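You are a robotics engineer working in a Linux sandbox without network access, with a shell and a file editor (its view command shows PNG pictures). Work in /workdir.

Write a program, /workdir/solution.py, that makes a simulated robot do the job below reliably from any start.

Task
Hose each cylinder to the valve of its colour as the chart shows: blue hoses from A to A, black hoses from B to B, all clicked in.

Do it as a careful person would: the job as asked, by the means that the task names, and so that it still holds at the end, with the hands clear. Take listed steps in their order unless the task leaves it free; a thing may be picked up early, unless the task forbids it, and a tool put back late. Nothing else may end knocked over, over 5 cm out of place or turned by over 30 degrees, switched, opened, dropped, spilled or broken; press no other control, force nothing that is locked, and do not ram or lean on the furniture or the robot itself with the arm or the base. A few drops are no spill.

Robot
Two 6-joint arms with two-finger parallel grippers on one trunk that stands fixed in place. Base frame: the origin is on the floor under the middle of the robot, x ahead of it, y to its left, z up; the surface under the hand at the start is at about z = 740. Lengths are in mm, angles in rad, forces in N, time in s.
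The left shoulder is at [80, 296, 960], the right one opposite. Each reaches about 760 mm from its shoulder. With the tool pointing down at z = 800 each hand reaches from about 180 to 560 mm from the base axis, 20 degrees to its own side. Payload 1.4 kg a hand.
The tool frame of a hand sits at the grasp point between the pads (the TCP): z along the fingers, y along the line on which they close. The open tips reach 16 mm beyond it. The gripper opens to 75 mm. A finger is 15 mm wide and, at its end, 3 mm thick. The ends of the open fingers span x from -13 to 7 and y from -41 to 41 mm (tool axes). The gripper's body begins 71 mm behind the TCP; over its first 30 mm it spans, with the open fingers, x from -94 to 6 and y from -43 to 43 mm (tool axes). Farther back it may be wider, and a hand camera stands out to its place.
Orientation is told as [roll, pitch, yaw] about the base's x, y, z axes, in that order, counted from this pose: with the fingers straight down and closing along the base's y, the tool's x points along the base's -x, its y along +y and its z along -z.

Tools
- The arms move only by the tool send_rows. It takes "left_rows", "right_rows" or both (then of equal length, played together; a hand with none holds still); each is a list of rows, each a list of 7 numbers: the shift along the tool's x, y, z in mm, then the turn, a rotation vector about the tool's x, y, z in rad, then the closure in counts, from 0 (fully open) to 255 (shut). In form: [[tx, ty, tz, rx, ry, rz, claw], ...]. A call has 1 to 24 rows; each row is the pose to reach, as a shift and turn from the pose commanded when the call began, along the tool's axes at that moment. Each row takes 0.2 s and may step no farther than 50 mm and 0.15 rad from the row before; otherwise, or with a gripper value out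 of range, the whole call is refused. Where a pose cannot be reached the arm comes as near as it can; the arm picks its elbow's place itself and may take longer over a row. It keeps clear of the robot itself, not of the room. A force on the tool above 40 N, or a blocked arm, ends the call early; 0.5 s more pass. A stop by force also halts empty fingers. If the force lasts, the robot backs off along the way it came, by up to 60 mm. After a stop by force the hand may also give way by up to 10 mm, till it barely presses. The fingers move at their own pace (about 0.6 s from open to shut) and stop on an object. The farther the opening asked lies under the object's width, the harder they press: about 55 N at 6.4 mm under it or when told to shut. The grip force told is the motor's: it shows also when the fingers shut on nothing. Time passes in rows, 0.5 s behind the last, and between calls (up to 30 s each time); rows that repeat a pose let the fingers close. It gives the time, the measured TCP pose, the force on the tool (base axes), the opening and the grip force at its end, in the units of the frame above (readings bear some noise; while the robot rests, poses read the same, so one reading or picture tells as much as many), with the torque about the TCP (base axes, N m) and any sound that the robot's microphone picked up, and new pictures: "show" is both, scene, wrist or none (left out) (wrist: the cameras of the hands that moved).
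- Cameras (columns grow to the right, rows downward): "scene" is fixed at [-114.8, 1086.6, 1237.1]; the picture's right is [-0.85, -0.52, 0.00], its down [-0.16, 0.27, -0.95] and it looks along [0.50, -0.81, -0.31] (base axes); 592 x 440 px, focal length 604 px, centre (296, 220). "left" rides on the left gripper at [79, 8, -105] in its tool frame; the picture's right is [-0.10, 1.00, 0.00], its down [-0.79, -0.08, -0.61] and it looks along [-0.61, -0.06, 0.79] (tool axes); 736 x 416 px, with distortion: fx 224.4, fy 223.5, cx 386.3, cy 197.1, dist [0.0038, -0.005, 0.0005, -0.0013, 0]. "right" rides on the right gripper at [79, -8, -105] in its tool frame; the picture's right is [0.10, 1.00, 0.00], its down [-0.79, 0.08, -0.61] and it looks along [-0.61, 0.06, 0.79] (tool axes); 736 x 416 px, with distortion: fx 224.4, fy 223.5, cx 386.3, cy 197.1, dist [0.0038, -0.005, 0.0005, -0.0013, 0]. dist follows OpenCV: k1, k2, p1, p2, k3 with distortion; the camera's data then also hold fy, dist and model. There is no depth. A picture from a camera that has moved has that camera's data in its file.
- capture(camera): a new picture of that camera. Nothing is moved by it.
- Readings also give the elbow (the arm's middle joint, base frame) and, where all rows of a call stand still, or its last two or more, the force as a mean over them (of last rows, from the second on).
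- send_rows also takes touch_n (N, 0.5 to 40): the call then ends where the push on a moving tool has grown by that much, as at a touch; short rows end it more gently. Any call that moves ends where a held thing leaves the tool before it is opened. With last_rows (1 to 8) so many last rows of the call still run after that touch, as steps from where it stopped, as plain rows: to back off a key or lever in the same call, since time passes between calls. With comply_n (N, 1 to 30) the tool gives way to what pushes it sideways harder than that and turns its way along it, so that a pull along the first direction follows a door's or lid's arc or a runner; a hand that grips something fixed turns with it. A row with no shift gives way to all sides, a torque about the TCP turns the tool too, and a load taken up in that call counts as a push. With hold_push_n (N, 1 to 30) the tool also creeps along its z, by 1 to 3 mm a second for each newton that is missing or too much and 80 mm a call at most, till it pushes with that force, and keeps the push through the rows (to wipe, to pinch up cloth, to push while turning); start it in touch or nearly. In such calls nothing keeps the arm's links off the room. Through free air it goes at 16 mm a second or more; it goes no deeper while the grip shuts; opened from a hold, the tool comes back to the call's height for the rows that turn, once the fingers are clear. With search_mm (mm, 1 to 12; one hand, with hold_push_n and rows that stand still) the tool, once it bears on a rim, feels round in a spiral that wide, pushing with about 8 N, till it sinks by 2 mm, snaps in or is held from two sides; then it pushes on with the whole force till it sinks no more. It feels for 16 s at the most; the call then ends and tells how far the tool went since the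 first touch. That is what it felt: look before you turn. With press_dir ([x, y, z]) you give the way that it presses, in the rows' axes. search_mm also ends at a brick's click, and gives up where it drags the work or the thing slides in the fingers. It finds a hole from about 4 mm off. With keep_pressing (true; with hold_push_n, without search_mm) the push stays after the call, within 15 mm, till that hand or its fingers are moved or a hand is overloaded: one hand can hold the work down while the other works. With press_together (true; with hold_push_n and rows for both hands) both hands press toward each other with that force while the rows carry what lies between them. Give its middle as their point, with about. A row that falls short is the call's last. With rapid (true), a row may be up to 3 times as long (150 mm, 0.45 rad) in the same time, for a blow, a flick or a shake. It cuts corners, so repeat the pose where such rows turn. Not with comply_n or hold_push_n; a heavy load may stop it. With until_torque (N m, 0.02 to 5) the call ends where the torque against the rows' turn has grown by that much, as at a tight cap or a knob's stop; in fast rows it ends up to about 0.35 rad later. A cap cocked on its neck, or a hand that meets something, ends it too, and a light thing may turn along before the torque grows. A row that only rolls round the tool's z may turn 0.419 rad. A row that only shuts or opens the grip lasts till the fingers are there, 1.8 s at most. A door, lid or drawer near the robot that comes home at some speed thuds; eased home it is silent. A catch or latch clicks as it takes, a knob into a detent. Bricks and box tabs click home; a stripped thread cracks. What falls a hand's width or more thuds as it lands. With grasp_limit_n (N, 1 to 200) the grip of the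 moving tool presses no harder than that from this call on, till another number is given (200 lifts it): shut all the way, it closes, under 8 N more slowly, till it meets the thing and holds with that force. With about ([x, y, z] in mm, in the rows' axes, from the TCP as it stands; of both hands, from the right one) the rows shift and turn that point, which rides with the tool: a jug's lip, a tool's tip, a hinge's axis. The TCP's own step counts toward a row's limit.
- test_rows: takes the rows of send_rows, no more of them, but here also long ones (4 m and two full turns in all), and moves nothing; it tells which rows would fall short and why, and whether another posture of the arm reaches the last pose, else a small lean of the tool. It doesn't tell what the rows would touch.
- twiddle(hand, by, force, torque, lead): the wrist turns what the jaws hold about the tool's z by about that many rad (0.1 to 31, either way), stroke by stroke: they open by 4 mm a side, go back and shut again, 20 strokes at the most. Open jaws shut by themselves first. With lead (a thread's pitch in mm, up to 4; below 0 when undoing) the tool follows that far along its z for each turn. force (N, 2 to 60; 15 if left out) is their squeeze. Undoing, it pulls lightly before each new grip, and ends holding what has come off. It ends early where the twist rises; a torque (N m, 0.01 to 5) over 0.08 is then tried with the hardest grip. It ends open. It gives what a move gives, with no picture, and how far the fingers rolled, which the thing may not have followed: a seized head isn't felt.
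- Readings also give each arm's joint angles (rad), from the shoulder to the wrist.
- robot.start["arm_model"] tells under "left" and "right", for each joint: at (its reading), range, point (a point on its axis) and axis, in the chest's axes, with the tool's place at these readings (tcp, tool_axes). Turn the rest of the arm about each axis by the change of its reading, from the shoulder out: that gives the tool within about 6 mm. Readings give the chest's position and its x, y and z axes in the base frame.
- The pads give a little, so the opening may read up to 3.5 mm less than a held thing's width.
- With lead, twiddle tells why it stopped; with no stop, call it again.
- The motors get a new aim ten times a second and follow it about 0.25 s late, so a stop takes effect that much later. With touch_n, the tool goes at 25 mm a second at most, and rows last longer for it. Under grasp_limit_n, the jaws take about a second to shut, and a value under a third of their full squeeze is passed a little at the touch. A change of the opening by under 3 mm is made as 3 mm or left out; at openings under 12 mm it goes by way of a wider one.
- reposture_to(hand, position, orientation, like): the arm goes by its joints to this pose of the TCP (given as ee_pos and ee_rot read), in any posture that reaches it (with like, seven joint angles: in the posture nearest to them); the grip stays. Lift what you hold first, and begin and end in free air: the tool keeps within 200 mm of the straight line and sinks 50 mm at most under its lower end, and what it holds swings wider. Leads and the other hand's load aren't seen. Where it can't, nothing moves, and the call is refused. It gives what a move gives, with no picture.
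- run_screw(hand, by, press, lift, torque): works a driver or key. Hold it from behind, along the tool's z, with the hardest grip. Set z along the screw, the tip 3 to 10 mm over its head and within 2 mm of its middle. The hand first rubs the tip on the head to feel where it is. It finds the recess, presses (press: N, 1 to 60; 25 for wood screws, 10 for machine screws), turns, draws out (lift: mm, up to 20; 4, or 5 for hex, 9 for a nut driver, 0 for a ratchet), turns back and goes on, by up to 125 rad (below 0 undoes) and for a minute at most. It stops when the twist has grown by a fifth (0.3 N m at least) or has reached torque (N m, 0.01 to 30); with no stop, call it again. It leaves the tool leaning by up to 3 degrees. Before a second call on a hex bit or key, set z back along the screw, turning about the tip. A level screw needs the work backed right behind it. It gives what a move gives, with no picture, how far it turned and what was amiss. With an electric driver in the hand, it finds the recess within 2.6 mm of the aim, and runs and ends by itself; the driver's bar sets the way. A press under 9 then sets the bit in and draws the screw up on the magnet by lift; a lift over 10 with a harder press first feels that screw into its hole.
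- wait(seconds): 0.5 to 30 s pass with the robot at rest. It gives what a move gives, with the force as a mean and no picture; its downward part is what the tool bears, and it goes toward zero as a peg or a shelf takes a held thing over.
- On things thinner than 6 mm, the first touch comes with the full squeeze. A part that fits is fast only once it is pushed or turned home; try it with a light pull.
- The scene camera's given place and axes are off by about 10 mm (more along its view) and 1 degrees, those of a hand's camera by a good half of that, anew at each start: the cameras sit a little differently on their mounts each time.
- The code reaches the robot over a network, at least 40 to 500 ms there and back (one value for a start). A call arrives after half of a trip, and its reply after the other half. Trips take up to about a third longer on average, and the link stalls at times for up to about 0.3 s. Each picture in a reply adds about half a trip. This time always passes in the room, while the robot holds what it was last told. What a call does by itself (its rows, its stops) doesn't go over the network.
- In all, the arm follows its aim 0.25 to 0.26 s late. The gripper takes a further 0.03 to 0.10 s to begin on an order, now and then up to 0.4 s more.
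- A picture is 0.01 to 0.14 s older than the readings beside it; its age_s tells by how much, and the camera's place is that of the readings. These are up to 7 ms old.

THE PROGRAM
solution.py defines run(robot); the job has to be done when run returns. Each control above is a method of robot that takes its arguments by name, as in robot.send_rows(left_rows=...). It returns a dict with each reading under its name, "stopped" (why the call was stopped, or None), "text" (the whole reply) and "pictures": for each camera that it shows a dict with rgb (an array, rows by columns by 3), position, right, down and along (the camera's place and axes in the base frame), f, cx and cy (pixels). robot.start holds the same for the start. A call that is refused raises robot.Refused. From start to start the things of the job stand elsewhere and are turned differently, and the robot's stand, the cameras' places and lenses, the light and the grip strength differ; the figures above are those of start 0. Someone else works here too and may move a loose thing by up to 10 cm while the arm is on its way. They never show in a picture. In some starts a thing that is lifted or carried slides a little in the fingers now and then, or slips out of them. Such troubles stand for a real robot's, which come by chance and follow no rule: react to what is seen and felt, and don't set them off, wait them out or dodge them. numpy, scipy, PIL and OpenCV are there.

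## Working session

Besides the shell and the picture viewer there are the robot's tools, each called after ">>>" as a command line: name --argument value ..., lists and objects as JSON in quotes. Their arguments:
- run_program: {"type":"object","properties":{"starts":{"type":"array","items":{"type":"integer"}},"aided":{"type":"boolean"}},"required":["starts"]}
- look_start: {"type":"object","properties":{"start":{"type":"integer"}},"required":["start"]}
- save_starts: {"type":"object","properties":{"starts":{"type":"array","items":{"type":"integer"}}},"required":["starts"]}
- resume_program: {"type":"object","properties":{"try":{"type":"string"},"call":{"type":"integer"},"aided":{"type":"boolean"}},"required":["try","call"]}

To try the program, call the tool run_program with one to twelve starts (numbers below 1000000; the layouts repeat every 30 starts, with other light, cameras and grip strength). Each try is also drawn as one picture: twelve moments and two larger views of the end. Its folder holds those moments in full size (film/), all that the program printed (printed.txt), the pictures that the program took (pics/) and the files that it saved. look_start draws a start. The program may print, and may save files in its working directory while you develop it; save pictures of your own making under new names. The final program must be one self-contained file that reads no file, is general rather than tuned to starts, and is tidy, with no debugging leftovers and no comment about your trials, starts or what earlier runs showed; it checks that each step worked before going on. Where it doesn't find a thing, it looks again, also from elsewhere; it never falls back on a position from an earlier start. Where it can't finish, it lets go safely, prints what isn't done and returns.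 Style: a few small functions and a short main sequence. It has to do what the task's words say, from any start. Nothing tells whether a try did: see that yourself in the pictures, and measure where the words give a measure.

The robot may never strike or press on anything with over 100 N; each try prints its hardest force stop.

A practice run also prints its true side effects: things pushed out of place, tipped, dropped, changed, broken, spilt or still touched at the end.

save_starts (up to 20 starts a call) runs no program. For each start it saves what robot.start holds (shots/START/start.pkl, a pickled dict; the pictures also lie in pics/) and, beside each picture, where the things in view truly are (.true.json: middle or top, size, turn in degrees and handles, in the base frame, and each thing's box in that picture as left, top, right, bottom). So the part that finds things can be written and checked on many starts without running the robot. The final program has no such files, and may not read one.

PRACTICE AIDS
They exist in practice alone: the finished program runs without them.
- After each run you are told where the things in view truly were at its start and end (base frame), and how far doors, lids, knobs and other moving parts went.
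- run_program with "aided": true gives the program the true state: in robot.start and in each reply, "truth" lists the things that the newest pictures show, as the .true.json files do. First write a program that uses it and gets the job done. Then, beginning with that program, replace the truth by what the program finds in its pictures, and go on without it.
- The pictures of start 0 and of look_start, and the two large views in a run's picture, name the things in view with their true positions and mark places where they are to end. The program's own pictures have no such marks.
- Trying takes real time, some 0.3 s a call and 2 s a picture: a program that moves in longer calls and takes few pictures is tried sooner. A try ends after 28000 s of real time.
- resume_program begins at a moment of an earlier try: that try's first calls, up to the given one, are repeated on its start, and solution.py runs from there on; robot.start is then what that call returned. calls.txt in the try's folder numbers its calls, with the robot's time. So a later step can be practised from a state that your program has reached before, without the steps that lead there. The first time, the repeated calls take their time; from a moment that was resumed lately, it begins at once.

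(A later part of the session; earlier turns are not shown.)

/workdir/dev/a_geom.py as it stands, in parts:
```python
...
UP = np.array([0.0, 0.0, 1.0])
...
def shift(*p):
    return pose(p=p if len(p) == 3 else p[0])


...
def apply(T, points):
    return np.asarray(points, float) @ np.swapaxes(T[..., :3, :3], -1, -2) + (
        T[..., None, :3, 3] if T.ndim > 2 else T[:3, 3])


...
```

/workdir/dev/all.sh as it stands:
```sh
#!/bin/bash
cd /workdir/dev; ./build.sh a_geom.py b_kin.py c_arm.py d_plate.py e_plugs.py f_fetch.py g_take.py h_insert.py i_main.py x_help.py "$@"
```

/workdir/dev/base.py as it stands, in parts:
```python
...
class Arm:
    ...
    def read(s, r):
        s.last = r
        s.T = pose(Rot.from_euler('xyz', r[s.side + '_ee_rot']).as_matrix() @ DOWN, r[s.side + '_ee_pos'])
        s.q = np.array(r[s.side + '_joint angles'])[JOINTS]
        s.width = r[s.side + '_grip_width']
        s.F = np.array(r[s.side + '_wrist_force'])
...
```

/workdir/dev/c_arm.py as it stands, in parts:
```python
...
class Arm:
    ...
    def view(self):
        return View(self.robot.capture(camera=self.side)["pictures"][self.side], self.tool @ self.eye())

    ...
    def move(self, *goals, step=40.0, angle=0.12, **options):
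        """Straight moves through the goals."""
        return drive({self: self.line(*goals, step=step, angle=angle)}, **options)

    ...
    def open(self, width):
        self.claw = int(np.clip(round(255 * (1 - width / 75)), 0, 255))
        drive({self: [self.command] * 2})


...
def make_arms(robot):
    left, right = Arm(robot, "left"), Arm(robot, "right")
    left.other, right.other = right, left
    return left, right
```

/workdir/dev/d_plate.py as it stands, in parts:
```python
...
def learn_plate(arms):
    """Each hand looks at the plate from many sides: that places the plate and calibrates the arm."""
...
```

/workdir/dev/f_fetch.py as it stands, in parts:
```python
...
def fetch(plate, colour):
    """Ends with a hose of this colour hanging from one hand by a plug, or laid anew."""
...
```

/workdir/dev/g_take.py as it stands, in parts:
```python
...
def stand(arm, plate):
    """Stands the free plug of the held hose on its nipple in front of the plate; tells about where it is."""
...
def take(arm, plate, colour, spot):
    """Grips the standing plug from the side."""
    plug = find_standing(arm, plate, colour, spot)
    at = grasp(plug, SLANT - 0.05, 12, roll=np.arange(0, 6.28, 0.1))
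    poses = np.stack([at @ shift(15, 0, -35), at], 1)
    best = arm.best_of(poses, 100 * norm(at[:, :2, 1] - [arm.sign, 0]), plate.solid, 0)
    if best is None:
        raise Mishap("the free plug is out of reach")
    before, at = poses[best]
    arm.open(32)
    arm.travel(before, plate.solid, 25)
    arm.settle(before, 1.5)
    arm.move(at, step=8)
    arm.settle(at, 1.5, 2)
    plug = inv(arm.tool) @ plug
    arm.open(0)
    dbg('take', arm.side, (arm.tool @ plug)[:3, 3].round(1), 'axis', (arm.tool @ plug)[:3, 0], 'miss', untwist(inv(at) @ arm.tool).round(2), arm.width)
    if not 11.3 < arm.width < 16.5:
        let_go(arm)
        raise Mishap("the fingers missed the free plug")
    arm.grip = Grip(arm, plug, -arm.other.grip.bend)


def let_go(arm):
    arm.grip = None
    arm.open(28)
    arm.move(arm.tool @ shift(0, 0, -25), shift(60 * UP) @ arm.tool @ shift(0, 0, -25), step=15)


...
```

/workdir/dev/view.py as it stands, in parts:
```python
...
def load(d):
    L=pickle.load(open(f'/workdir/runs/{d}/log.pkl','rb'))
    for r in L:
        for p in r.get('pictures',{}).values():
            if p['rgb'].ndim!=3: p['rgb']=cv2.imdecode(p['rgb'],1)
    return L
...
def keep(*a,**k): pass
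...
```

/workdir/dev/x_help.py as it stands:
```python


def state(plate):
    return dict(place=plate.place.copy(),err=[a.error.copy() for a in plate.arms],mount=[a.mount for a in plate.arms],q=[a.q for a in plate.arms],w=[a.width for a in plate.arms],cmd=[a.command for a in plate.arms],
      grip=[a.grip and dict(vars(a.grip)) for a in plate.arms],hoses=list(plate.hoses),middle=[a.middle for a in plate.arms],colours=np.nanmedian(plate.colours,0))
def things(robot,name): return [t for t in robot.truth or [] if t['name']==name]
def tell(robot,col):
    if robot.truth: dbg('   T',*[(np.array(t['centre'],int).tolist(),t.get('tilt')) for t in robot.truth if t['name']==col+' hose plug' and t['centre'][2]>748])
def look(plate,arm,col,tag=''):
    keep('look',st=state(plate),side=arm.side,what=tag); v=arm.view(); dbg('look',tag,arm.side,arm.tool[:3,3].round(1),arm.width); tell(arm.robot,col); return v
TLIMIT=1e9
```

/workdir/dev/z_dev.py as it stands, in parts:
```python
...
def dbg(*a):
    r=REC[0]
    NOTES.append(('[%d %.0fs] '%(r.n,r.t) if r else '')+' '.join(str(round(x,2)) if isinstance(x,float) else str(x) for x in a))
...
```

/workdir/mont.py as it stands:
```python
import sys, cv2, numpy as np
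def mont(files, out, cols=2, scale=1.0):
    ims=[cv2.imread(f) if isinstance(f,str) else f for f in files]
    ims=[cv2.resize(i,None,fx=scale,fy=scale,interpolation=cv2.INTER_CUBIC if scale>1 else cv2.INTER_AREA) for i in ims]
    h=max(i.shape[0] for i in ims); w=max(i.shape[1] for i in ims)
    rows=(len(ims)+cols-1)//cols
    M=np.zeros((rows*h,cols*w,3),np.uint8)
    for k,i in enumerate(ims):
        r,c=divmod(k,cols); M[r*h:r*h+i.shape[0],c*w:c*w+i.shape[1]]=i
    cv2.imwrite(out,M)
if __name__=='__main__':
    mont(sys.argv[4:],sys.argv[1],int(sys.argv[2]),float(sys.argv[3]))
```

View /workdir/runs/041_start32/film.png

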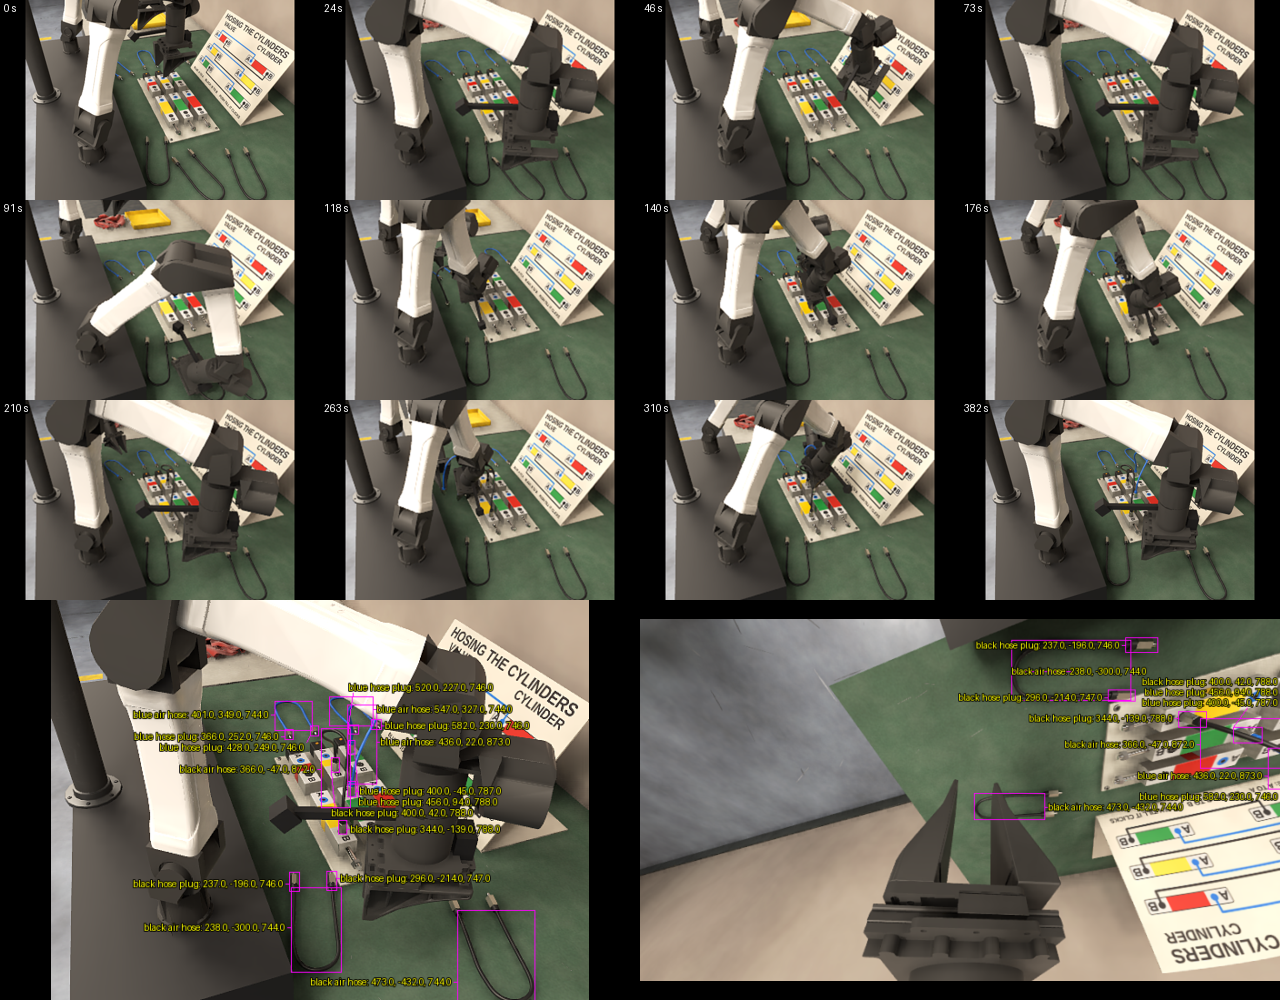

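```bash
cd /workdir; for s in 36 39; do echo == $s; grep -v '  plug \|   T \|standing\|colours\|plan\|STEP' runs/041_start$s/notes.txt | cut -c1-300 | head -48; done
```

```text
== 36
[46 87s] plate [459.588  15.962 777.719  -0.024] 1.0 20 [np.float64(-0.703125), np.float64(1.359375)]
[58 107s] pick right [ 305. -203.  747.] miss [ 0.5  0.1 -4.1] 13.7 [0.6 0.  1.2]
[77 151s] take left [281.6  -3.9 743.1] axis [ 0.157  0.19  -0.969] miss [-0.93  0.43  0.84 -0.01 -0.    0.  ] 11.4
[104 180s] drag left [ 0  1  2  4  5  8  9 10] [11.9 -1.6  2.8] 3.0:[11.8 -1.6  2.8] 3.5:[10.8 -1.3  2.8] 4.0:[ 7.6 -0.6  2.9] 4.0:[ 4.6 -0.   2.9] 4.0:[1.2 0.  2.8] 4.0:[-1.7 -0.   2.8] 4.0:[-2.4  0.1  2.9] 4.5:[-3.9  0.2  3.3] 4.5:[-6.9 -0.2  2.7] upright 5.2
[120 197s] drag right [ 3  6  7 11] [ 9.7  0.8 -0.1] 3.0:[ 9.4  0.7 -0.1] 3.5:[ 7.4  0.2 -0.1] 3.5:[ 4.7 -0.2  0.1] 3.5:[-0.1  0.5 -0.3] 3.5:[-0.3  0.3 -0.3] 4.0:[ 0.2  0.5 -0.5] upright 4.4
[121 199s] pulse left 1.7 [-5.5  0.  -2.6] [-3.9 -1.  -3.5] [-0.7 -0.2  6. ] False
[123 204s] pulse left 5.5 [-3.2 -1.3 -3. ] [-3.1 -1.1 -2.6] [ 1.4  0.6 10.1] False
[125 208s] pulse left -2.0 [-4.1 -0.1 -3.7] [-3.4 -0.6 -4.6] [-3.1 -0.2  8.5] False
[127 212s] pulse left 9.0 [-2.6 -0.7 -2.5] [-2.5 -0.8 -2.2] [1.2 1.  8.5] False
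[129 217s] pulse left -5.5 [-2.7 -0.2 -3.6] [-2.7  0.3 -5.4] [-0.8 -0.4  7.5] False
[149 240s] drag left [ 0  1  2  4  5  8  9 10] [ 7.5 -2.   2.4] 3.0:[ 7.2 -1.8  2.4] 3.5:[ 5.7 -1.1  2.3] 3.5:[ 4.1 -0.5  2.3] 3.5:[2.  0.  2.3] 3.5:[-0.6  0.2  2.4] 3.5:[-3.8 -0.2  1.9] 3.5:[-6.7  0.4  1.9] upright 4.6
[150 242s] pulse left 1.7 [-3.2 -1.2 -2.1] [ 0.4 -1.5 -3.1] [-0.5 -0.1  6.7] False
[152 246s] pulse left 5.5 [ 2.4 -1.7 -2.7] [ 4.1 -1.2 -2.8] [ 3.5 -1.3  7.2] False
[154 251s] pulse left -2.0 [ 4.2 -1.2 -3.6] [ 5.7 -1.7 -3.6] [0.2 1.2 9.7] False
[156 255s] pulse left 9.0 [ 5.8 -1.8 -3. ] [ 8.4 -1.2 -4.8] [ 1.1 -1.   8.3] False
[158 260s] pulse left -5.5 [ 8.2 -0.5 -5.1] [ 8.  -0.3 -4.9] [-2.1  1.3  9.2] False
[172 278s] drag left [ 0  1  2  4  8  9 10] [ 6.4 -3.9 -3.4] 3.0:[ 5.8 -3.  -3.4] 3.5:[ 1.2  0.4 -3.3] 3.5:[-3.6 -0.2 -3.7]? 3.5:[-6.4  0.1 -3.7]? upright 0.6
[186 295s] drag left [ 0  1  2  4  8  9 10] [ 5.3 -2.8 -3.3] 3.0:[ 4.4 -1.9 -3.3] 3.5:[-1.   1.8 -3.3] 3.5:[-5.8 -2.4 -3.6]? 3.5:[-7.8  0.7 -3.7]? upright 0.4
[206 317s] drag left [ 0  1  2  4  8  9 10] [ 6.9 -2.2 -3.4] 3.0:[ 6.7 -1.6 -3.4] 3.5:[ 4.7  0.1 -3.4] 3.5:[ 0.2  2.  -3.4] 3.5:[-1.6  1.5 -3.4]? 3.5:[-3.5  1.5 -3.7]? 3.5:[-4.1  1.5 -3.7]? 4.0:[-6.3  1.2 -3.7]? upright 0.3
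[220 335s] drag left [ 0  1  2  4  8  9 10] [ 5.2 -6.4 -3.3] 3.0:[ 5.1 -5.4 -3.4] 3.5:[-0.2  1.  -3.3] 3.5:[-5.6 -2.6 -3.5]? 3.5:[-9.7  0.2 -3.6]? upright 0.8
[222 338s] MISHAP the left plug did not find its hole
Traceback (most recent call last):
  File "solution.py", line 1170, in run
    try: _run(REC[0])
         ~~~~^^^^^^^^
  File "solution.py", line 1122, in run
    ok = connect(plate, hose, stances)
  File "solution.py", line 1100, in connect
    return plug_in(plate, hose, stances)
  File "solution.py", line 1081, in plug_in
    end.find_hole()
    ~~~~~~~~~~~~~^^
  File "solution.py", line 1021, in find_hole
    raise Mishap("the " + self.arm.side + " plug did not find its hole")
<run_path>.Mishap: the left plug did not find its hole

cpu 19
== 39
[46 82s] plate [498.864 -18.325 777.596   0.008] 0.82 19 [np.float64(-0.5390625), np.float64(0.6796875)]
[57 98s] pick right [ 426. -313.  747.] miss [-2.3  2.   4. ] 11.9 [-0.9  0.3  2.9]
[59 101s] MISHAP the plug was not where it had been seen
[74 125s] pick right [ 363. -310.  747.] miss [-0.5 -0.1 -3.4] 13.5 [-0.1  1.   0.8]
[93 166s] take left [318.2  -4.1 742.5] axis [ 0.13   0.192 -0.973] miss [-1.43  0.16 -0.17 -0.   -0.    0.  ] 11.6
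[120 191s] drag left [0 1 2 4 5 8 9] [11.3 -0.9  1.6] 3.0:[11.1 -0.8  1.6] 3.5:[10.6 -0.7  1.8] 4.0:[ 7.7 -0.1  1.6] 4.0:[3.1 0.1 1.6] 4.0:[0.6 0.1 1.9] 4.0:[-1.8 -0.   3. ] 4.0:[-5.7  0.1  2.4] 4.0:[-5.6  0.1  2.5] 4.5:[-5.7  0.1  2.5] upright 3.8
[138 207s] drag right [ 3  7 11] [7.9 2.  0.1] 3.0:[7.7 2.  0.2] 3.5:[2.6 0.4 1. ] 3.5:[-2.9  1.   1.5] 3.5:[-3.8  1.2  1.6] 4.0:[-2.8  1.   1. ] 4.5:[-2.9  1.   1.1] 5.0:[-3.2  1.1  1.2] upright 2.0
[160 228s] drag right [ 3  7 11] [10.5 -4.5  0.1] 3.0:[ 7.6 -2.7  0.4] 3.0:[ 6.6 -2.3  0.6] 3.5:[ 5.  -1.6  0.8] 3.5:[ 3.6 -1.1  1. ] 3.5:[-1.4  0.8  0.9] 3.5:[-2.7  1.   1.1] 4.0:[-2.3  0.9  0.7] 4.5:[-2.4  1.   0.7] upright 2.3
[178 245s] drag right [ 3  7 11] [ 9.4 -2.2  0. ] 3.0:[ 7.5 -1.1  0.3] 3.0:[ 5.2 -0.2  0.6] 3.0:[4.1 0.  0.8] 3.5:[-0.9  0.7  1. ] 3.5:[-1.1  0.8  1.1] 4.0:[-1.5  0.9  1.3] upright 2.0
[200 266s] drag right [ 3  7 11] [ 9.2 -2.4  0.1] 3.0:[ 8.1 -2.2  0.2] 3.5:[ 5.6 -2.2  0.5] 3.5:[ 5.3 -2.1  0.6] 4.0:[-0.8  0.6  0.5] 4.0:[-2.5  0.9  1.1] 4.0:[-2.   0.8  1. ] 4.5:[-2.4  0.9  1.2] 5.0:[-2.1  0.8  0.8] upright 2.2
[202 269s] MISHAP the right plug did not find its hole
Traceback (most recent call last):
  File "solution.py", line 1170, in run
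    try: _run(REC[0])
         ~~~~^^^^^^^^
  File "solution.py", line 1122, in run
    ok = connect(plate, hose, stances)
  File "solution.py", line 1100, in connect
    return plug_in(plate, hose, stances)
  File "solution.py", line 1075, in plug_in
    end.find_hole()
    ~~~~~~~~~~~~~^^
  File "solution.py", line 1021, in find_hole
    raise Mishap("the " + self.arm.side + " plug did not find its hole")
<run_path>.Mishap: the right plug did not find its hole

cpu 20
```

```bash
cd /workdir/dev; cat > t37.py <<'E'
from view import *
G={'dbg':dbg,'keep':keep}
for f in 'a_geom b_kin c_arm d_plate e_plugs'.split(): exec(open(f+'.py').read(),G)
globals().update(G)
L=load(sys.argv[1]); lo,hi=int(sys.argv[2]),int(sys.argv[3])
first=True
for r in L:
    if lo<=r['n']<=hi and r.get('truth'):
        ts=[t for t in r['truth'] if 'plug' in t['name'] and t['centre'][2]>750]
        if first and ts: print(ts[0]); first=False
        print(r['n'],r['call'],list(r.get('pictures',{})),[(t['centre'],t.get('tilt'),t.get('turn')) for t in ts])
E
python3 t37.py 041_start36 64 92 | cut -c1-400; grep '   T \|standing\|take' ../runs/041_start3[269]/notes.txt | cut -c17-250
```

```text
{'name': 'black hose plug', 'centre': [333.0, -31.0, 792.0], 'size': [15.0, 13.0, 38.0], 'yaw': -180.0, 'tilt': 0, 'foot_top_z': [773.0, 811.0]}
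64 send_rows [] [([333.0, -31.0, 792.0], 0, None), ([271.0, -4.0, 758.0], 14, None)]
65 send_rows [] [([333.0, -31.0, 792.0], 0, None), ([271.0, -4.0, 758.0], 14, None)]
66 send_rows [] [([333.0, -31.0, 792.0], 0, None), ([271.0, -4.0, 758.0], 14, None)]
67 capture ['left'] [([333.0, -31.0, 792.0], 0, None), ([271.0, -4.0, 758.0], 14, None)]
68 send_rows [] [([333.0, -31.0, 792.0], 0, None), ([271.0, -4.0, 758.0], 14, None)]
69 capture ['left'] [([333.0, -31.0, 792.0], 0, None), ([271.0, -4.0, 758.0], 14, None)]
70 send_rows [] [([333.0, -31.0, 792.0], 0, None), ([271.0, -4.0, 758.0], 14, None)]
71 capture ['left'] [([333.0, -31.0, 792.0], 0, None), ([271.0, -4.0, 758.0], 14, None)]
72 send_rows [] [([333.0, -31.0, 792.0], 0, None), ([271.0, -4.0, 758.0], 14, None)]
73 send_rows [] [([333.0, -31.0, 792.0], 0, None), ([271.0, -4.0, 758.0], 14, None)]
74 send_rows [] [([333.0, -31.0, 791.0], 0, None), ([271.0, -4.0, 758.0], 14, None)]
75 send_rows [] [([333.0, -31.0, 791.0], 0, None), ([271.0, -6.0, 758.0], 18, None)]
76 send_rows [] [([333.0, -31.0, 791.0], 0, None), ([271.0, -6.0, 758.0], 18, None)]
77 send_rows [] [([333.0, -31.0, 791.0], 0, None), ([271.0, -9.0, 758.0], 21, None)]
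78 send_rows [] [([330.0, -46.0, 835.0], 1, None), ([267.0, 5.0, 829.0], 21, None)]
79 send_rows [] [([395.0, -79.0, 848.0], 1, None), ([447.0, 70.0, 846.0], 7, None)]
80 send_rows [] [([397.0, -74.0, 810.0], 16, None), ([450.0, 68.0, 805.0], 23, None)]
81 capture ['left'] [([397.0, -74.0, 810.0], 16, None), ([450.0, 68.0, 805.0], 23, None)]
82 capture ['right'] [([397.0, -74.0, 810.0], 16, None), ([450.0, 68.0, 805.0], 23, None)]
83 send_rows [] [([397.0, -74.0, 810.0], 16, None), ([449.0, 66.0, 797.0], 23, None)]
84 send_rows [] [([397.0, -74.0, 810.0], 16, None), ([448.0, 67.0, 795.0], 24, None)]
85 capture ['left'] [([397.0, -74.0, 810.0], 16, None), ([448.0, 67.0, 795.0], 24, None)]
86 send_rows [] [([397.0, -74.0, 810.0], 16, None), ([448.0, 67.0, 795.0], 24, None)]
87 capture ['left'] [([397.0, -74.0, 810.0], 16, None), ([449.0, 67.0, 795.0], 24, None)]
88 send_rows [] [([397.0, -74.0, 810.0], 16, None), ([449.0, 68.0, 795.0], 24, None)]
89 capture ['left'] [([397.0, -74.0, 810.0], 16, None), ([449.0, 68.0, 795.0], 24, None)]
90 send_rows [] [([397.0, -74.0, 810.0], 16, None), ([449.0, 70.0, 795.0], 24, None)]
91 capture ['left'] [([397.0, -74.0, 810.0], 16, None), ([450.0, 71.0, 795.0], 24, None)]
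92 send_rows [] [([397.0, -74.0, 810.0], 16, None), ([450.0, 74.0, 795.0], 24, None)]
t32/notes.txt:[68 123s]   standing [(0.92, [222.0, 2.0, 741.0]), (0.76, [229.0, 23.0, 741.0]), (0.73, [210.0, -31.0, 741.0])]
t32/notes.txt:[68 123s]    T ([280, -44, 791], 1) ([222, -6, 758], 16)
t32/notes.txt:[76 135s] take left [220.3   0.8 742.4] axis [ 0.141  0.188 -0.972] miss [-1.29  1.05  0.29 -0.   -0.   -0.  ] 11.8
t32/notes.txt:[156 251s]   standing [(0.94, [273.0, 4.0, 741.0]), (0.7, [275.0, 34.0, 741.0])]
t32/notes.txt:[156 251s]    T ([281, 5, 758], 13) ([219, 38, 789], 1)
t32/notes.txt:[164 262s] take right [276.3   3.4 743.1] axis [-0.119 -0.191 -0.974] miss [-1.21 -0.95  0.24  0.01  0.    0.  ] 0.0
t32/notes.txt:[177 289s]   standing [(0.94, [267.0, -1.0, 741.0]), (0.74, [263.0, 32.0, 741.0]), (0.58, [291.0, 1.0, 741.0])]
t32/notes.txt:[177 289s]    T ([276, 6, 758], 16) ([219, 39, 789], 1)
t32/notes.txt:[182 297s] take right [269.3   6.5 741.3] axis [-0.185 -0.186 -0.965] miss [-0.35  0.01 -0.52 -0.   -0.   -0.  ] 12.6
t36/notes.txt:[71 142s]   standing [(0.85, [284.0, -2.0, 741.0]), (0.79, [272.0, -35.0, 741.0])]
t36/notes.txt:[71 142s]    T ([333, -31, 792], 0) ([271, -4, 758], 14)
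t36/notes.txt:[77 151s] take left [281.6  -3.9 743.1] axis [ 0.157  0.19  -0.969] miss [-0.93  0.43  0.84 -0.01 -0.    0.  ] 11.4
t39/notes.txt:[87 158s]   standing [(0.85, [321.0, -2.0, 741.0]), (0.75, [318.0, -35.0, 741.0])]
t39/notes.txt:[87 158s]    T ([381, -44, 792], 1) ([321, -12, 758], 14)
t39/notes.txt:[93 166s] take left [318.2  -4.1 742.5] axis [ 0.13   0.192 -0.973] miss [-1.43  0.16 -0.17 -0.   -0.    0.  ] 11.6
```

```bash
cd /workdir/dev; for a in "32 78 81" "32 184 187" "39 95 98"; do set -- $a; python3 t37.py 041_start$1 $2 $3 | tail -1 | cut -c1-250; done;  python3 t37.py 041_start32 71 76 | tail -5|cut -c1-200;  python3 t37.py 041_start32 157 165 | tail -8|cut -c1-250;  python3 t37.py 041_start39 88 93 | tail -5|cut -c1-200
sed -i 's/at = grasp(plug, SLANT - 0.05, 12, roll/at = grasp(plug, *TAKE, roll/' g_take.py
sed -i 's/^STANDING_TILT = .*/&\nTAKE = [np.radians(57), 12]/' g_take.py
cat > e33.py <<'E'
def run(robot):
    plate = learn_plate(make_arms(robot))
    keep('cal', st=state(plate)); dbg('plate', plate.place, plate.rms)
    colour = 'blue' if int(robot.start['left_ee_pos'][0]) % 2 else 'black'
    for _ in range(4):
        try:
            fetch(plate, colour)
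        except Mishap as m: dbg('MISHAP', m)
        if any(a.grip for a in plate.arms): break
    first = [a for a in plate.arms if a.grip][0]; arm = first.other
    for slant, depth in ((57, 12), (61, 12), (57, 15), (65, 12), (54, 15), (61, 9)):
        TAKE[:] = np.radians(slant), depth
        try:
            dbg('TRY', slant, depth, colour)
            take(arm, plate, colour, stand(first, plate))
            arm.move(shift(20 * UP) @ arm.tool)
            arm.view()
            P = arm.tool @ arm.grip.plug
            dbg('  model centre', apply(P, [-19, 0, 0]).round(1), 'axis', P[:3, 0], 'tilt %.1f' % np.degrees(np.arccos(-P[2, 0])))
            tell(robot, colour)
            let_go(arm)
        except Mishap as m: dbg('MISHAP', m)
E
./all.sh e33.py
```

```text
81 capture ['right'] [([347.0, -126.0, 812.0], 17, None), ([400.0, 24.0, 806.0], 21, None)]
187 capture ['right'] [([395.0, -26.0, 808.0], 22, None), ([454.0, 80.0, 812.0], 17, None), ([344.0, -139.0, 787.0], 3, None), ([400.0, 42.0, 788.0], 4, None)]
98 capture ['right'] [([445.0, -126.0, 812.0], 17, None), ([501.0, 20.0, 808.0], 21, None)]
72 send_rows [] [([280.0, -44.0, 791.0], 1, None), ([222.0, -6.0, 758.0], 16, None)]
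73 send_rows [] [([280.0, -44.0, 791.0], 1, None), ([222.0, -7.0, 758.0], 18, None)]
74 send_rows [] [([280.0, -44.0, 791.0], 1, None), ([222.0, -7.0, 758.0], 19, None)]
75 send_rows [] [([280.0, -44.0, 791.0], 1, None), ([222.0, -7.0, 758.0], 19, None)]
76 send_rows [] [([280.0, -44.0, 791.0], 1, None), ([221.0, -7.0, 758.0], 18, None)]
158 send_rows [] [([281.0, 5.0, 758.0], 13, None), ([219.0, 38.0, 789.0], 1, None), ([344.0, -139.0, 787.0], 3, None), ([400.0, 42.0, 788.0], 4, None)]
159 send_rows [] [([281.0, 5.0, 758.0], 13, None), ([219.0, 38.0, 789.0], 1, None), ([344.0, -139.0, 787.0], 3, None), ([400.0, 42.0, 788.0], 4, None)]
160 send_rows [] [([281.0, 5.0, 758.0], 13, None), ([219.0, 38.0, 789.0], 1, None), ([344.0, -139.0, 787.0], 3, None), ([400.0, 42.0, 788.0], 4, None)]
161 send_rows [] [([281.0, 5.0, 758.0], 13, None), ([219.0, 38.0, 789.0], 1, None), ([344.0, -139.0, 787.0], 3, None), ([400.0, 42.0, 788.0], 4, None)]
162 send_rows [] [([281.0, 7.0, 758.0], 17, None), ([219.0, 38.0, 789.0], 1, None), ([344.0, -139.0, 787.0], 3, None), ([400.0, 42.0, 788.0], 4, None)]
163 send_rows [] [([281.0, 8.0, 758.0], 18, None), ([219.0, 38.0, 789.0], 1, None), ([344.0, -139.0, 787.0], 3, None), ([400.0, 42.0, 788.0], 4, None)]
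164 send_rows [] [([273.0, 25.0, 758.0], 16, None), ([219.0, 38.0, 789.0], 1, None), ([344.0, -139.0, 787.0], 3, None), ([400.0, 42.0, 788.0], 4, None)]
165 send_rows [] [([272.0, 25.0, 758.0], 11, None), ([219.0, 38.0, 789.0], 1, None), ([344.0, -139.0, 787.0], 3, None), ([400.0, 42.0, 788.0], 4, None)]
89 send_rows [] [([381.0, -44.0, 792.0], 1, None), ([321.0, -13.0, 758.0], 14, None)]
90 send_rows [] [([381.0, -44.0, 792.0], 1, None), ([321.0, -13.0, 758.0], 14, None)]
91 send_rows [] [([381.0, -44.0, 792.0], 1, None), ([321.0, -15.0, 758.0], 19, None)]
92 send_rows [] [([381.0, -44.0, 792.0], 1, None), ([321.0, -15.0, 758.0], 19, None)]
93 send_rows [] [([381.0, -44.0, 792.0], 1, None), ([319.0, -17.0, 759.0], 17, None)]
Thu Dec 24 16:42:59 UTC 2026
```

>>> run_program --starts '[32,36,39,43]' --aided true

```text
start 32: the program ran to its end; ended at 301 s after 181 calls; force stops 0; side effects: air blue hose0 b is still touched; air blue hose0 is still touched; picture: runs/042_start32/film.png
truly, at the start (base frame, mm): blue air hose middle [237.0, 303.0, 744.0]; blue hose plug middle [238.0, 200.0, 746.0], turned 18.0 degrees; blue hose plug middle [297.0, 218.0, 746.0], turned 18.0 degrees; blue air hose middle [401.0, 349.0, 744.0]; blue hose plug middle [366.0, 252.0, 746.0], turned -3.0 degrees; blue hose plug middle [428.0, 249.0, 746.0], turned -3.0 degrees; blue air hose middle [547.0, 327.0, 744.0]; blue hose plug middle [520.0, 227.0, 746.0], turned 2.0 degrees; blue hose plug middle [582.0, 230.0, 746.0], turned 2.0 degrees; black air hose middle [238.0, -300.0, 744.0]; black hose plug middle [237.0, -196.0, 746.0], turned -17.0 degrees; black hose plug middle [296.0, -214.0, 747.0], turned -17.0 degrees; black air hose middle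 [345.0, -395.0, 744.0]; black hose plug middle [294.0, -306.0, 746.0], turned 13.0 degrees; black hose plug middle [354.0, -292.0, 746.0], turned 13.0 degrees; black air hose middle [473.0, -432.0, 744.0]
truly, at the end (base frame, mm): blue air hose middle [263.0, 43.0, 869.0]; blue hose plug middle [286.0, 46.0, 759.0], turned -177.0 degrees; blue hose plug middle [220.0, 42.0, 786.0], turned -179.0 degrees; blue air hose middle [401.0, 349.0, 744.0]; blue hose plug middle [366.0, 252.0, 746.0], turned -3.0 degrees; blue hose plug middle [428.0, 249.0, 746.0], turned -3.0 degrees; blue air hose middle [547.0, 327.0, 744.0]; blue hose plug middle [520.0, 227.0, 746.0], turned 2.0 degrees; blue hose plug middle [582.0, 230.0, 746.0], turned 2.0 degrees; black air hose middle [238.0, -300.0, 744.0]; black hose plug middle [237.0, -196.0, 746.0], turned -17.0 degrees; black hose plug middle [296.0, -214.0, 747.0], turned -17.0 degrees; black air hose middle [345.0, -395.0, 744.0]; black hose plug middle [294.0, -306.0, 746.0], turned 13.0 degrees; black hose plug middle [354.0, -292.0, 746.0], turned 13.0 degrees; black air hose middle [473.0, -432.0, 744.0]

start 36: the program ran to its end; ended at 329 s after 183 calls; force stops 0; side effects: air blue hose0 a is still touched; air blue hose0 is still touched; picture: runs/042_start36/film.png
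truly, at the start (base frame, mm): blue air hose middle [325.0, 363.0, 744.0]; blue hose plug middle [288.0, 266.0, 746.0], turned -3.0 degrees; blue hose plug middle [350.0, 263.0, 746.0], turned -3.0 degrees; blue air hose middle [434.0, 409.0, 744.0]; blue hose plug middle [393.0, 315.0, 746.0], turned -6.0 degrees; blue hose plug middle [455.0, 308.0, 746.0], turned -6.0 degrees; blue air hose middle [497.0, 352.0, 744.0]; blue hose plug middle [479.0, 245.0, 746.0], turned 20.0 degrees; blue hose plug middle [537.0, 267.0, 746.0], turned 20.0 degrees; black air hose middle [313.0, -319.0, 744.0]; black hose plug middle [302.0, -217.0, 746.0], turned -12.0 degrees; black hose plug middle [363.0, -229.0, 746.0], turned -12.0 degrees; black air hose middle [418.0, -335.0, 744.0]; black hose plug middle [401.0, -233.0, 746.0], turned -8.0 degrees; black hose plug middle [462.0, -242.0, 746.0], turned -8.0 degrees; black air hose middle [612.0, -356.0, 744.0]
truly, at the end (base frame, mm): blue air hose middle [277.0, 33.0, 871.0]; blue hose plug middle [326.0, 45.0, 790.0], turned -177.0 degrees; blue hose plug middle [257.0, 25.0, 759.0], turned -175.0 degrees; blue air hose middle [434.0, 409.0, 744.0]; blue hose plug middle [393.0, 315.0, 746.0], turned -6.0 degrees; blue hose plug middle [455.0, 308.0, 746.0], turned -6.0 degrees; blue air hose middle [497.0, 352.0, 744.0]; blue hose plug middle [479.0, 245.0, 746.0], turned 20.0 degrees; blue hose plug middle [537.0, 267.0, 746.0], turned 20.0 degrees; black air hose middle [313.0, -319.0, 744.0]; black hose plug middle [302.0, -217.0, 746.0], turned -12.0 degrees; black hose plug middle [363.0, -229.0, 746.0], turned -12.0 degrees; black air hose middle [418.0, -335.0, 744.0]; black air hose middle [612.0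, -356.0, 744.0]; black hose plug middle [563.0, -265.0, 746.0], turned 11.0 degrees; black hose plug middle [624.0, -253.0, 746.0], turned 11.0 degrees

start 39: the program ran to its end; ended at 303 s after 180 calls; force stops 0; side effects: air blue hose0 a is still touched; air blue hose0 is still touched; picture: runs/042_start39/film.png
truly, at the start (base frame, mm): blue air hose middle [323.0, 293.0, 744.0]; blue hose plug middle [280.0, 200.0, 746.0], turned -7.0 degrees; blue hose plug middle [342.0, 192.0, 746.0], turned -7.0 degrees; blue air hose middle [495.0, 290.0, 744.0]; blue hose plug middle [467.0, 191.0, 746.0], turned 1.0 degrees; blue hose plug middle [529.0, 192.0, 746.0], turned 1.0 degrees; blue air hose middle [619.0, 297.0, 744.0]; blue hose plug middle [609.0, 195.0, 746.0], turned 12.0 degrees; blue hose plug middle [670.0, 207.0, 746.0], turned 12.0 degrees; black air hose middle [390.0, -435.0, 744.0]; black hose plug middle [363.0, -335.0, 746.0], turned -3.0 degrees; black hose plug middle [425.0, -338.0, 746.0], turned -3.0 degrees; black air hose middle [469.0, -355.0, 744.0]; black hose plug middle [439.0, -256.0, 746.0], turned 0.0 degrees; black hose plug middle [501.0, -257.0, 746.0], turned 0.0 degrees; black air hose middle [632.0, -377.0, 744.0]
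truly, at the end (base frame, mm): blue air hose middle [330.0, 21.0, 871.0]; blue hose plug middle [380.0, 31.0, 791.0], turned -177.0 degrees; blue hose plug middle [302.0, 16.0, 759.0], turned -178.0 degrees; blue air hose middle [495.0, 290.0, 744.0]; blue hose plug middle [467.0, 191.0, 746.0], turned 1.0 degrees; blue hose plug middle [529.0, 192.0, 746.0], turned 1.0 degrees; blue air hose middle [619.0, 297.0, 744.0]; blue hose plug middle [609.0, 195.0, 746.0], turned 12.0 degrees; blue hose plug middle [670.0, 207.0, 746.0], turned 12.0 degrees; black air hose middle [390.0, -435.0, 744.0]; black hose plug middle [363.0, -335.0, 746.0], turned -3.0 degrees; black hose plug middle [425.0, -338.0, 746.0], turned -3.0 degrees; black air hose middle [469.0, -355.0, 744.0]; black hose plug middle [439.0, -256.0, 746.0], turned 0.0 degrees; black hose plug middle [501.0, -257.0, 746.0], turned 0.0 degrees; black air hose middle [632.0, -377.0, 744.0]

start 43: the program ran to its end; ended at 343 s after 176 calls; force stops 0; side effects: air blue hose0 a is still touched; air blue hose0 is still touched; picture: runs/042_start43/film.png
truly, at the start (base frame, mm): blue air hose middle [317.0, 342.0, 744.0]; blue hose plug middle [305.0, 240.0, 746.0], turned 11.0 degrees; blue hose plug middle [366.0, 251.0, 746.0], turned 10.0 degrees; blue air hose middle [474.0, 401.0, 744.0]; blue hose plug middle [450.0, 300.0, 746.0], turned 4.0 degrees; blue hose plug middle [512.0, 305.0, 746.0], turned 4.0 degrees; blue air hose middle [603.0, 342.0, 744.0]; blue hose plug middle [559.0, 248.0, 746.0], turned -8.0 degrees; blue hose plug middle [621.0, 240.0, 746.0], turned -8.0 degrees; black air hose middle [343.0, -308.0, 744.0]; black hose plug middle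 [330.0, -205.0, 746.0], turned -10.0 degrees; black hose plug middle [391.0, -216.0, 746.0], turned -10.0 degrees; black air hose middle [468.0, -375.0, 744.0]; black hose plug middle [447.0, -274.0, 746.0], turned -6.0 degrees; black hose plug middle [509.0, -280.0, 746.0], turned -6.0 degrees; black air hose middle [706.0, -311.0, 744.0]
truly, at the end (base frame, mm): blue air hose middle [330.0, 31.0, 870.0]; blue hose plug middle [379.0, 43.0, 789.0], turned -178.0 degrees; blue hose plug middle [305.0, 22.0, 759.0], turned -176.0 degrees; blue air hose middle [474.0, 401.0, 744.0]; blue hose plug middle [450.0, 300.0, 746.0], turned 4.0 degrees; blue hose plug middle [512.0, 305.0, 746.0], turned 4.0 degrees; blue air hose middle [603.0, 342.0, 744.0]; blue hose plug middle [559.0, 248.0, 746.0], turned -8.0 degrees; blue hose plug middle [621.0, 240.0, 746.0], turned -8.0 degrees; black air hose middle [343.0, -308.0, 744.0]; black hose plug middle [391.0, -216.0, 746.0], turned -10.0 degrees; black air hose middle [468.0, -375.0, 744.0]; black hose plug middle [447.0, -274.0, 746.0], turned -6.0 degrees; black hose plug middle [509.0, -280.0, 746.0], turned -6.0 degrees; black air hose middle [706.0, -311.0, 744.0]; black hose plug middle [645.0, -228.0, 746.0], turned 19.0 degrees
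```

```bash
cd /workdir/dev; cat > t38.py <<'E'
from view import *
import re
for d in sys.argv[1:]:
    L=load(d); N=open(f'/workdir/runs/{d}/notes.txt').read().split('\n'); R={r['n']:r for r in L if 'call' in r}
    print(d)
    for l in N:
        m=re.match(r'\[(\d+) \d+s\] +(\w+)',l)
        if not m: continue
        n=int(m[1])
        def low(n):
            ts=[t for t in R[n].get('truth',[]) if 'plug' in t['name'] and 750<t['centre'][2]<786]
            t=min(ts,key=lambda t:t['centre'][2]) if ts else None
            return t and (np.array(t['centre']),t['tilt'])
        if m[2]=='TRY': print(l.split('] ')[1],end=': ')
        if m[2]=='standing': s=low(n)
        if m[2]=='take':
            a,b=low(n-1),low(n); tip=np.array(re.findall(r'-?[\d.]+',l.split('[')[2].split(']')[0]),float)
            if s and a and b: print('tilt',s[1],a[1],b[1],'moved',(a[0]-s[0])[:2],(b[0]-s[0])[:2],'w',l.split()[-1],end=' ')
        if m[2]=='model':
            c=np.array(re.findall(r'-?[\d.]+',l.split('[')[2].split(']')[0]),float); t=low(n)
            print('| held: true-model',t and (t[0]-c).round(0),'tilt',t and t[1],l.split()[-1])
        if m[2]=='MISHAP': print(l[-40:])
E
python3 t38.py 042_start{32,36,39,43}
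```

```text
042_start32
TRY 57 12 blue: tilt 14 15 14 moved [0. 0.] [0. 1.] w 13.3 | held: true-model [ 4. -2. -2.] tilt 15 14.3
TRY 61 12 blue: tilt 8 8 6 moved [0. 0.] [0. 1.] w 13.4 | held: true-model [ 3. -0. -3.] tilt 7 12.1
TRY 57 15 blue: tilt 7 8 9 moved [0. 1.] [1. 4.] w 11.6 | held: true-model [ 4.  0. -2.] tilt 9 11.5
TRY 65 12 blue: tilt 8 8 6 moved [0. 0.] [-2.  0.] w 13.4 | held: true-model [ 4. -1. -3.] tilt 6 11.9
TRY 54 15 blue: tilt 11 14 4 moved [1. 2.] [ 5. 23.] w 0.0  MISHAP the fingers missed the free plug
TRY 61 9 blue: tilt 10 10 9 moved [1. 3.] [ 5. 10.] w 0.0  MISHAP the fingers missed the free plug
042_start36
TRY 57 12 blue: tilt 14 14 14 moved [0. 0.] [0. 1.] w 13.2 | held: true-model [-7.  6. -2.] tilt 14 14.3
TRY 61 12 blue: tilt 14 14 16 moved [0. 0.] [0. 1.] w 13.3 | held: true-model [-8.  8. -3.] tilt 16 15.6
TRY 57 15 blue: tilt 15 15 16 moved [0. 0.] [-1.  4.] w 11.4 | held: true-model [-6. 12. -2.] tilt 16 16.5
TRY 65 12 blue: tilt 10 10 12 moved [0. 0.] [-1.  0.] w 13.3 | held: true-model [-7.  8. -3.] tilt 12 13.3
TRY 54 15 blue: tilt 14 16 13 moved [0. 1.] [-1. 15.] w 0.0  MISHAP the fingers missed the free plug
TRY 61 9 blue: tilt 7 7 8 moved [0. 0.] [0. 1.] w 13.5 | held: true-model [-8.  8. -2.] tilt 8 11.6
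042_start39
TRY 57 12 blue: tilt 14 14 15 moved [0. 0.] [-1.  0.] w 13.2 | held: true-model [ 3. -2. -2.] tilt 15 15.5
TRY 61 12 blue: tilt 16 16 19 moved [0. 0.] [-1.  0.] w 13.0 | held: true-model [ 4. -1. -1.] tilt 19 17.0
TRY 57 15 blue: tilt 14 15 17 moved [0. 1.] [0. 3.] w 11.6 | held: true-model [ 4.  1. -1.] tilt 17 16.4
TRY 65 12 blue: tilt 14 14 16 moved [0. 0.] [-1.  0.] w 13.2 | held: true-model [ 4. -0. -2.] tilt 16 16.3
TRY 54 15 blue: tilt 14 16 18 moved [0. 1.] [0. 8.] w 0.0  MISHAP the fingers missed the free plug
TRY 61 9 blue: tilt 3 6 6 moved [0. 0.] [-1.  1.] w 13.5 | held: true-model [ 4.  0. -1.] tilt 6 11.0
042_start43
TRY 57 12 blue: tilt 15 15 16 moved [0. 0.] [-2.  0.] w 13.7 | held: true-model [10.  6. -1.] tilt 16 15.3
TRY 61 12 blue: tilt 15 15 16 moved [0. 0.] [-1.  0.] w 13.7 | held: true-model [10.  8. -1.] tilt 16 17.0
TRY 57 15 blue: tilt 13 13 16 moved [0. 0.] [-1.  1.] w 12.3 | held: true-model [11.  8. -2.] tilt 15 14.1
TRY 65 12 blue: tilt 15 15 14 moved [0. 0.] [-2.  1.] w 13.4 | held: true-model [10.  8. -2.] tilt 14 16.4
TRY 54 15 blue: tilt 15 16 18 moved [0. 1.] [0. 1.] w 12.9 | held: true-model [11.  8. -2.] tilt 17 16.0
TRY 61 9 blue: tilt 6 6 6 moved [0. 0.] [-1.  0.] w 13.7 | held: true-model [10.  6. -2.] tilt 6 11.2
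```

```bash
cd /workdir/dev; grep -A8 'TRY 61 9' ../runs/042_start32/notes.txt | cut -c1-220; cat t27.py; cat t26.py
```

```text
[160 268s] TRY 61 9 blue
[160 268s] TIGHT travel left 1.44 2.24
[170 285s]   standing [(0.89, [257.0, 48.0, 741.0])]
[170 285s]    T ([265, 36, 760], 10) ([224, 32, 793], 1)
[179 297s] take right [261.3  36.4 742.2] axis [-0.012 -0.191 -0.981] miss [ 4.26  4.43  0.51 -0.    0.02  0.  ] 0.0
[181 301s] MISHAP the fingers missed the free plug
cpu 15
from t19 import *
exec(open('f_fetch.py').read(),G); globals().update(G)
ims=[]
for s in('32','36','39'):
    L=load('034_start'+s); R=[r for r in L if r.get('what')=='both']
    for v,r in zip(looks('034_start'+s,['both']),R):
        g=r['st']['grip'][v.arm.side=='right']; p=v.arm.tool@g['plug']
        ims.append(overlay(v,p,64,100,3)); print(s,v.arm.side,v.width,g['plug'][:3,3].round(1),g['plug'][:3,0].round(2))
mont(ims,'/workdir/v/m.png',6)
from t19 import *
import os
def stands(d):
    A=looks(d,['stand']); L=load(d); sp=[r['spot'] for r in L if r.get('what')=='stand']
    return [(A[i:i+3],sp[i],'blue' if A[i].arm.side=='right' else 'black') for i in range(0,len(A)-2,3)]
if __name__=='__main__':
  ims=[]
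  for s in('32','39'):
    for V,spot,col in stands('034_start'+s):
        M=[materials(v,col) for v in V]
        p=find_plugs(V,M,spot,45,np.radians([5,15,25,35]),0.55)[0][1]
        for _ in range(2): p=refine_plug(V,M,p,on_table,40)
        for v,m in zip(V,M):
            ims.append(overlay(v,p,50,80,4)); ims.append(crop(m*255,v.project(apply(p,[-30,0,0])),50,80,4))
  mont(ims,'/workdir/v/m.png',6)
```

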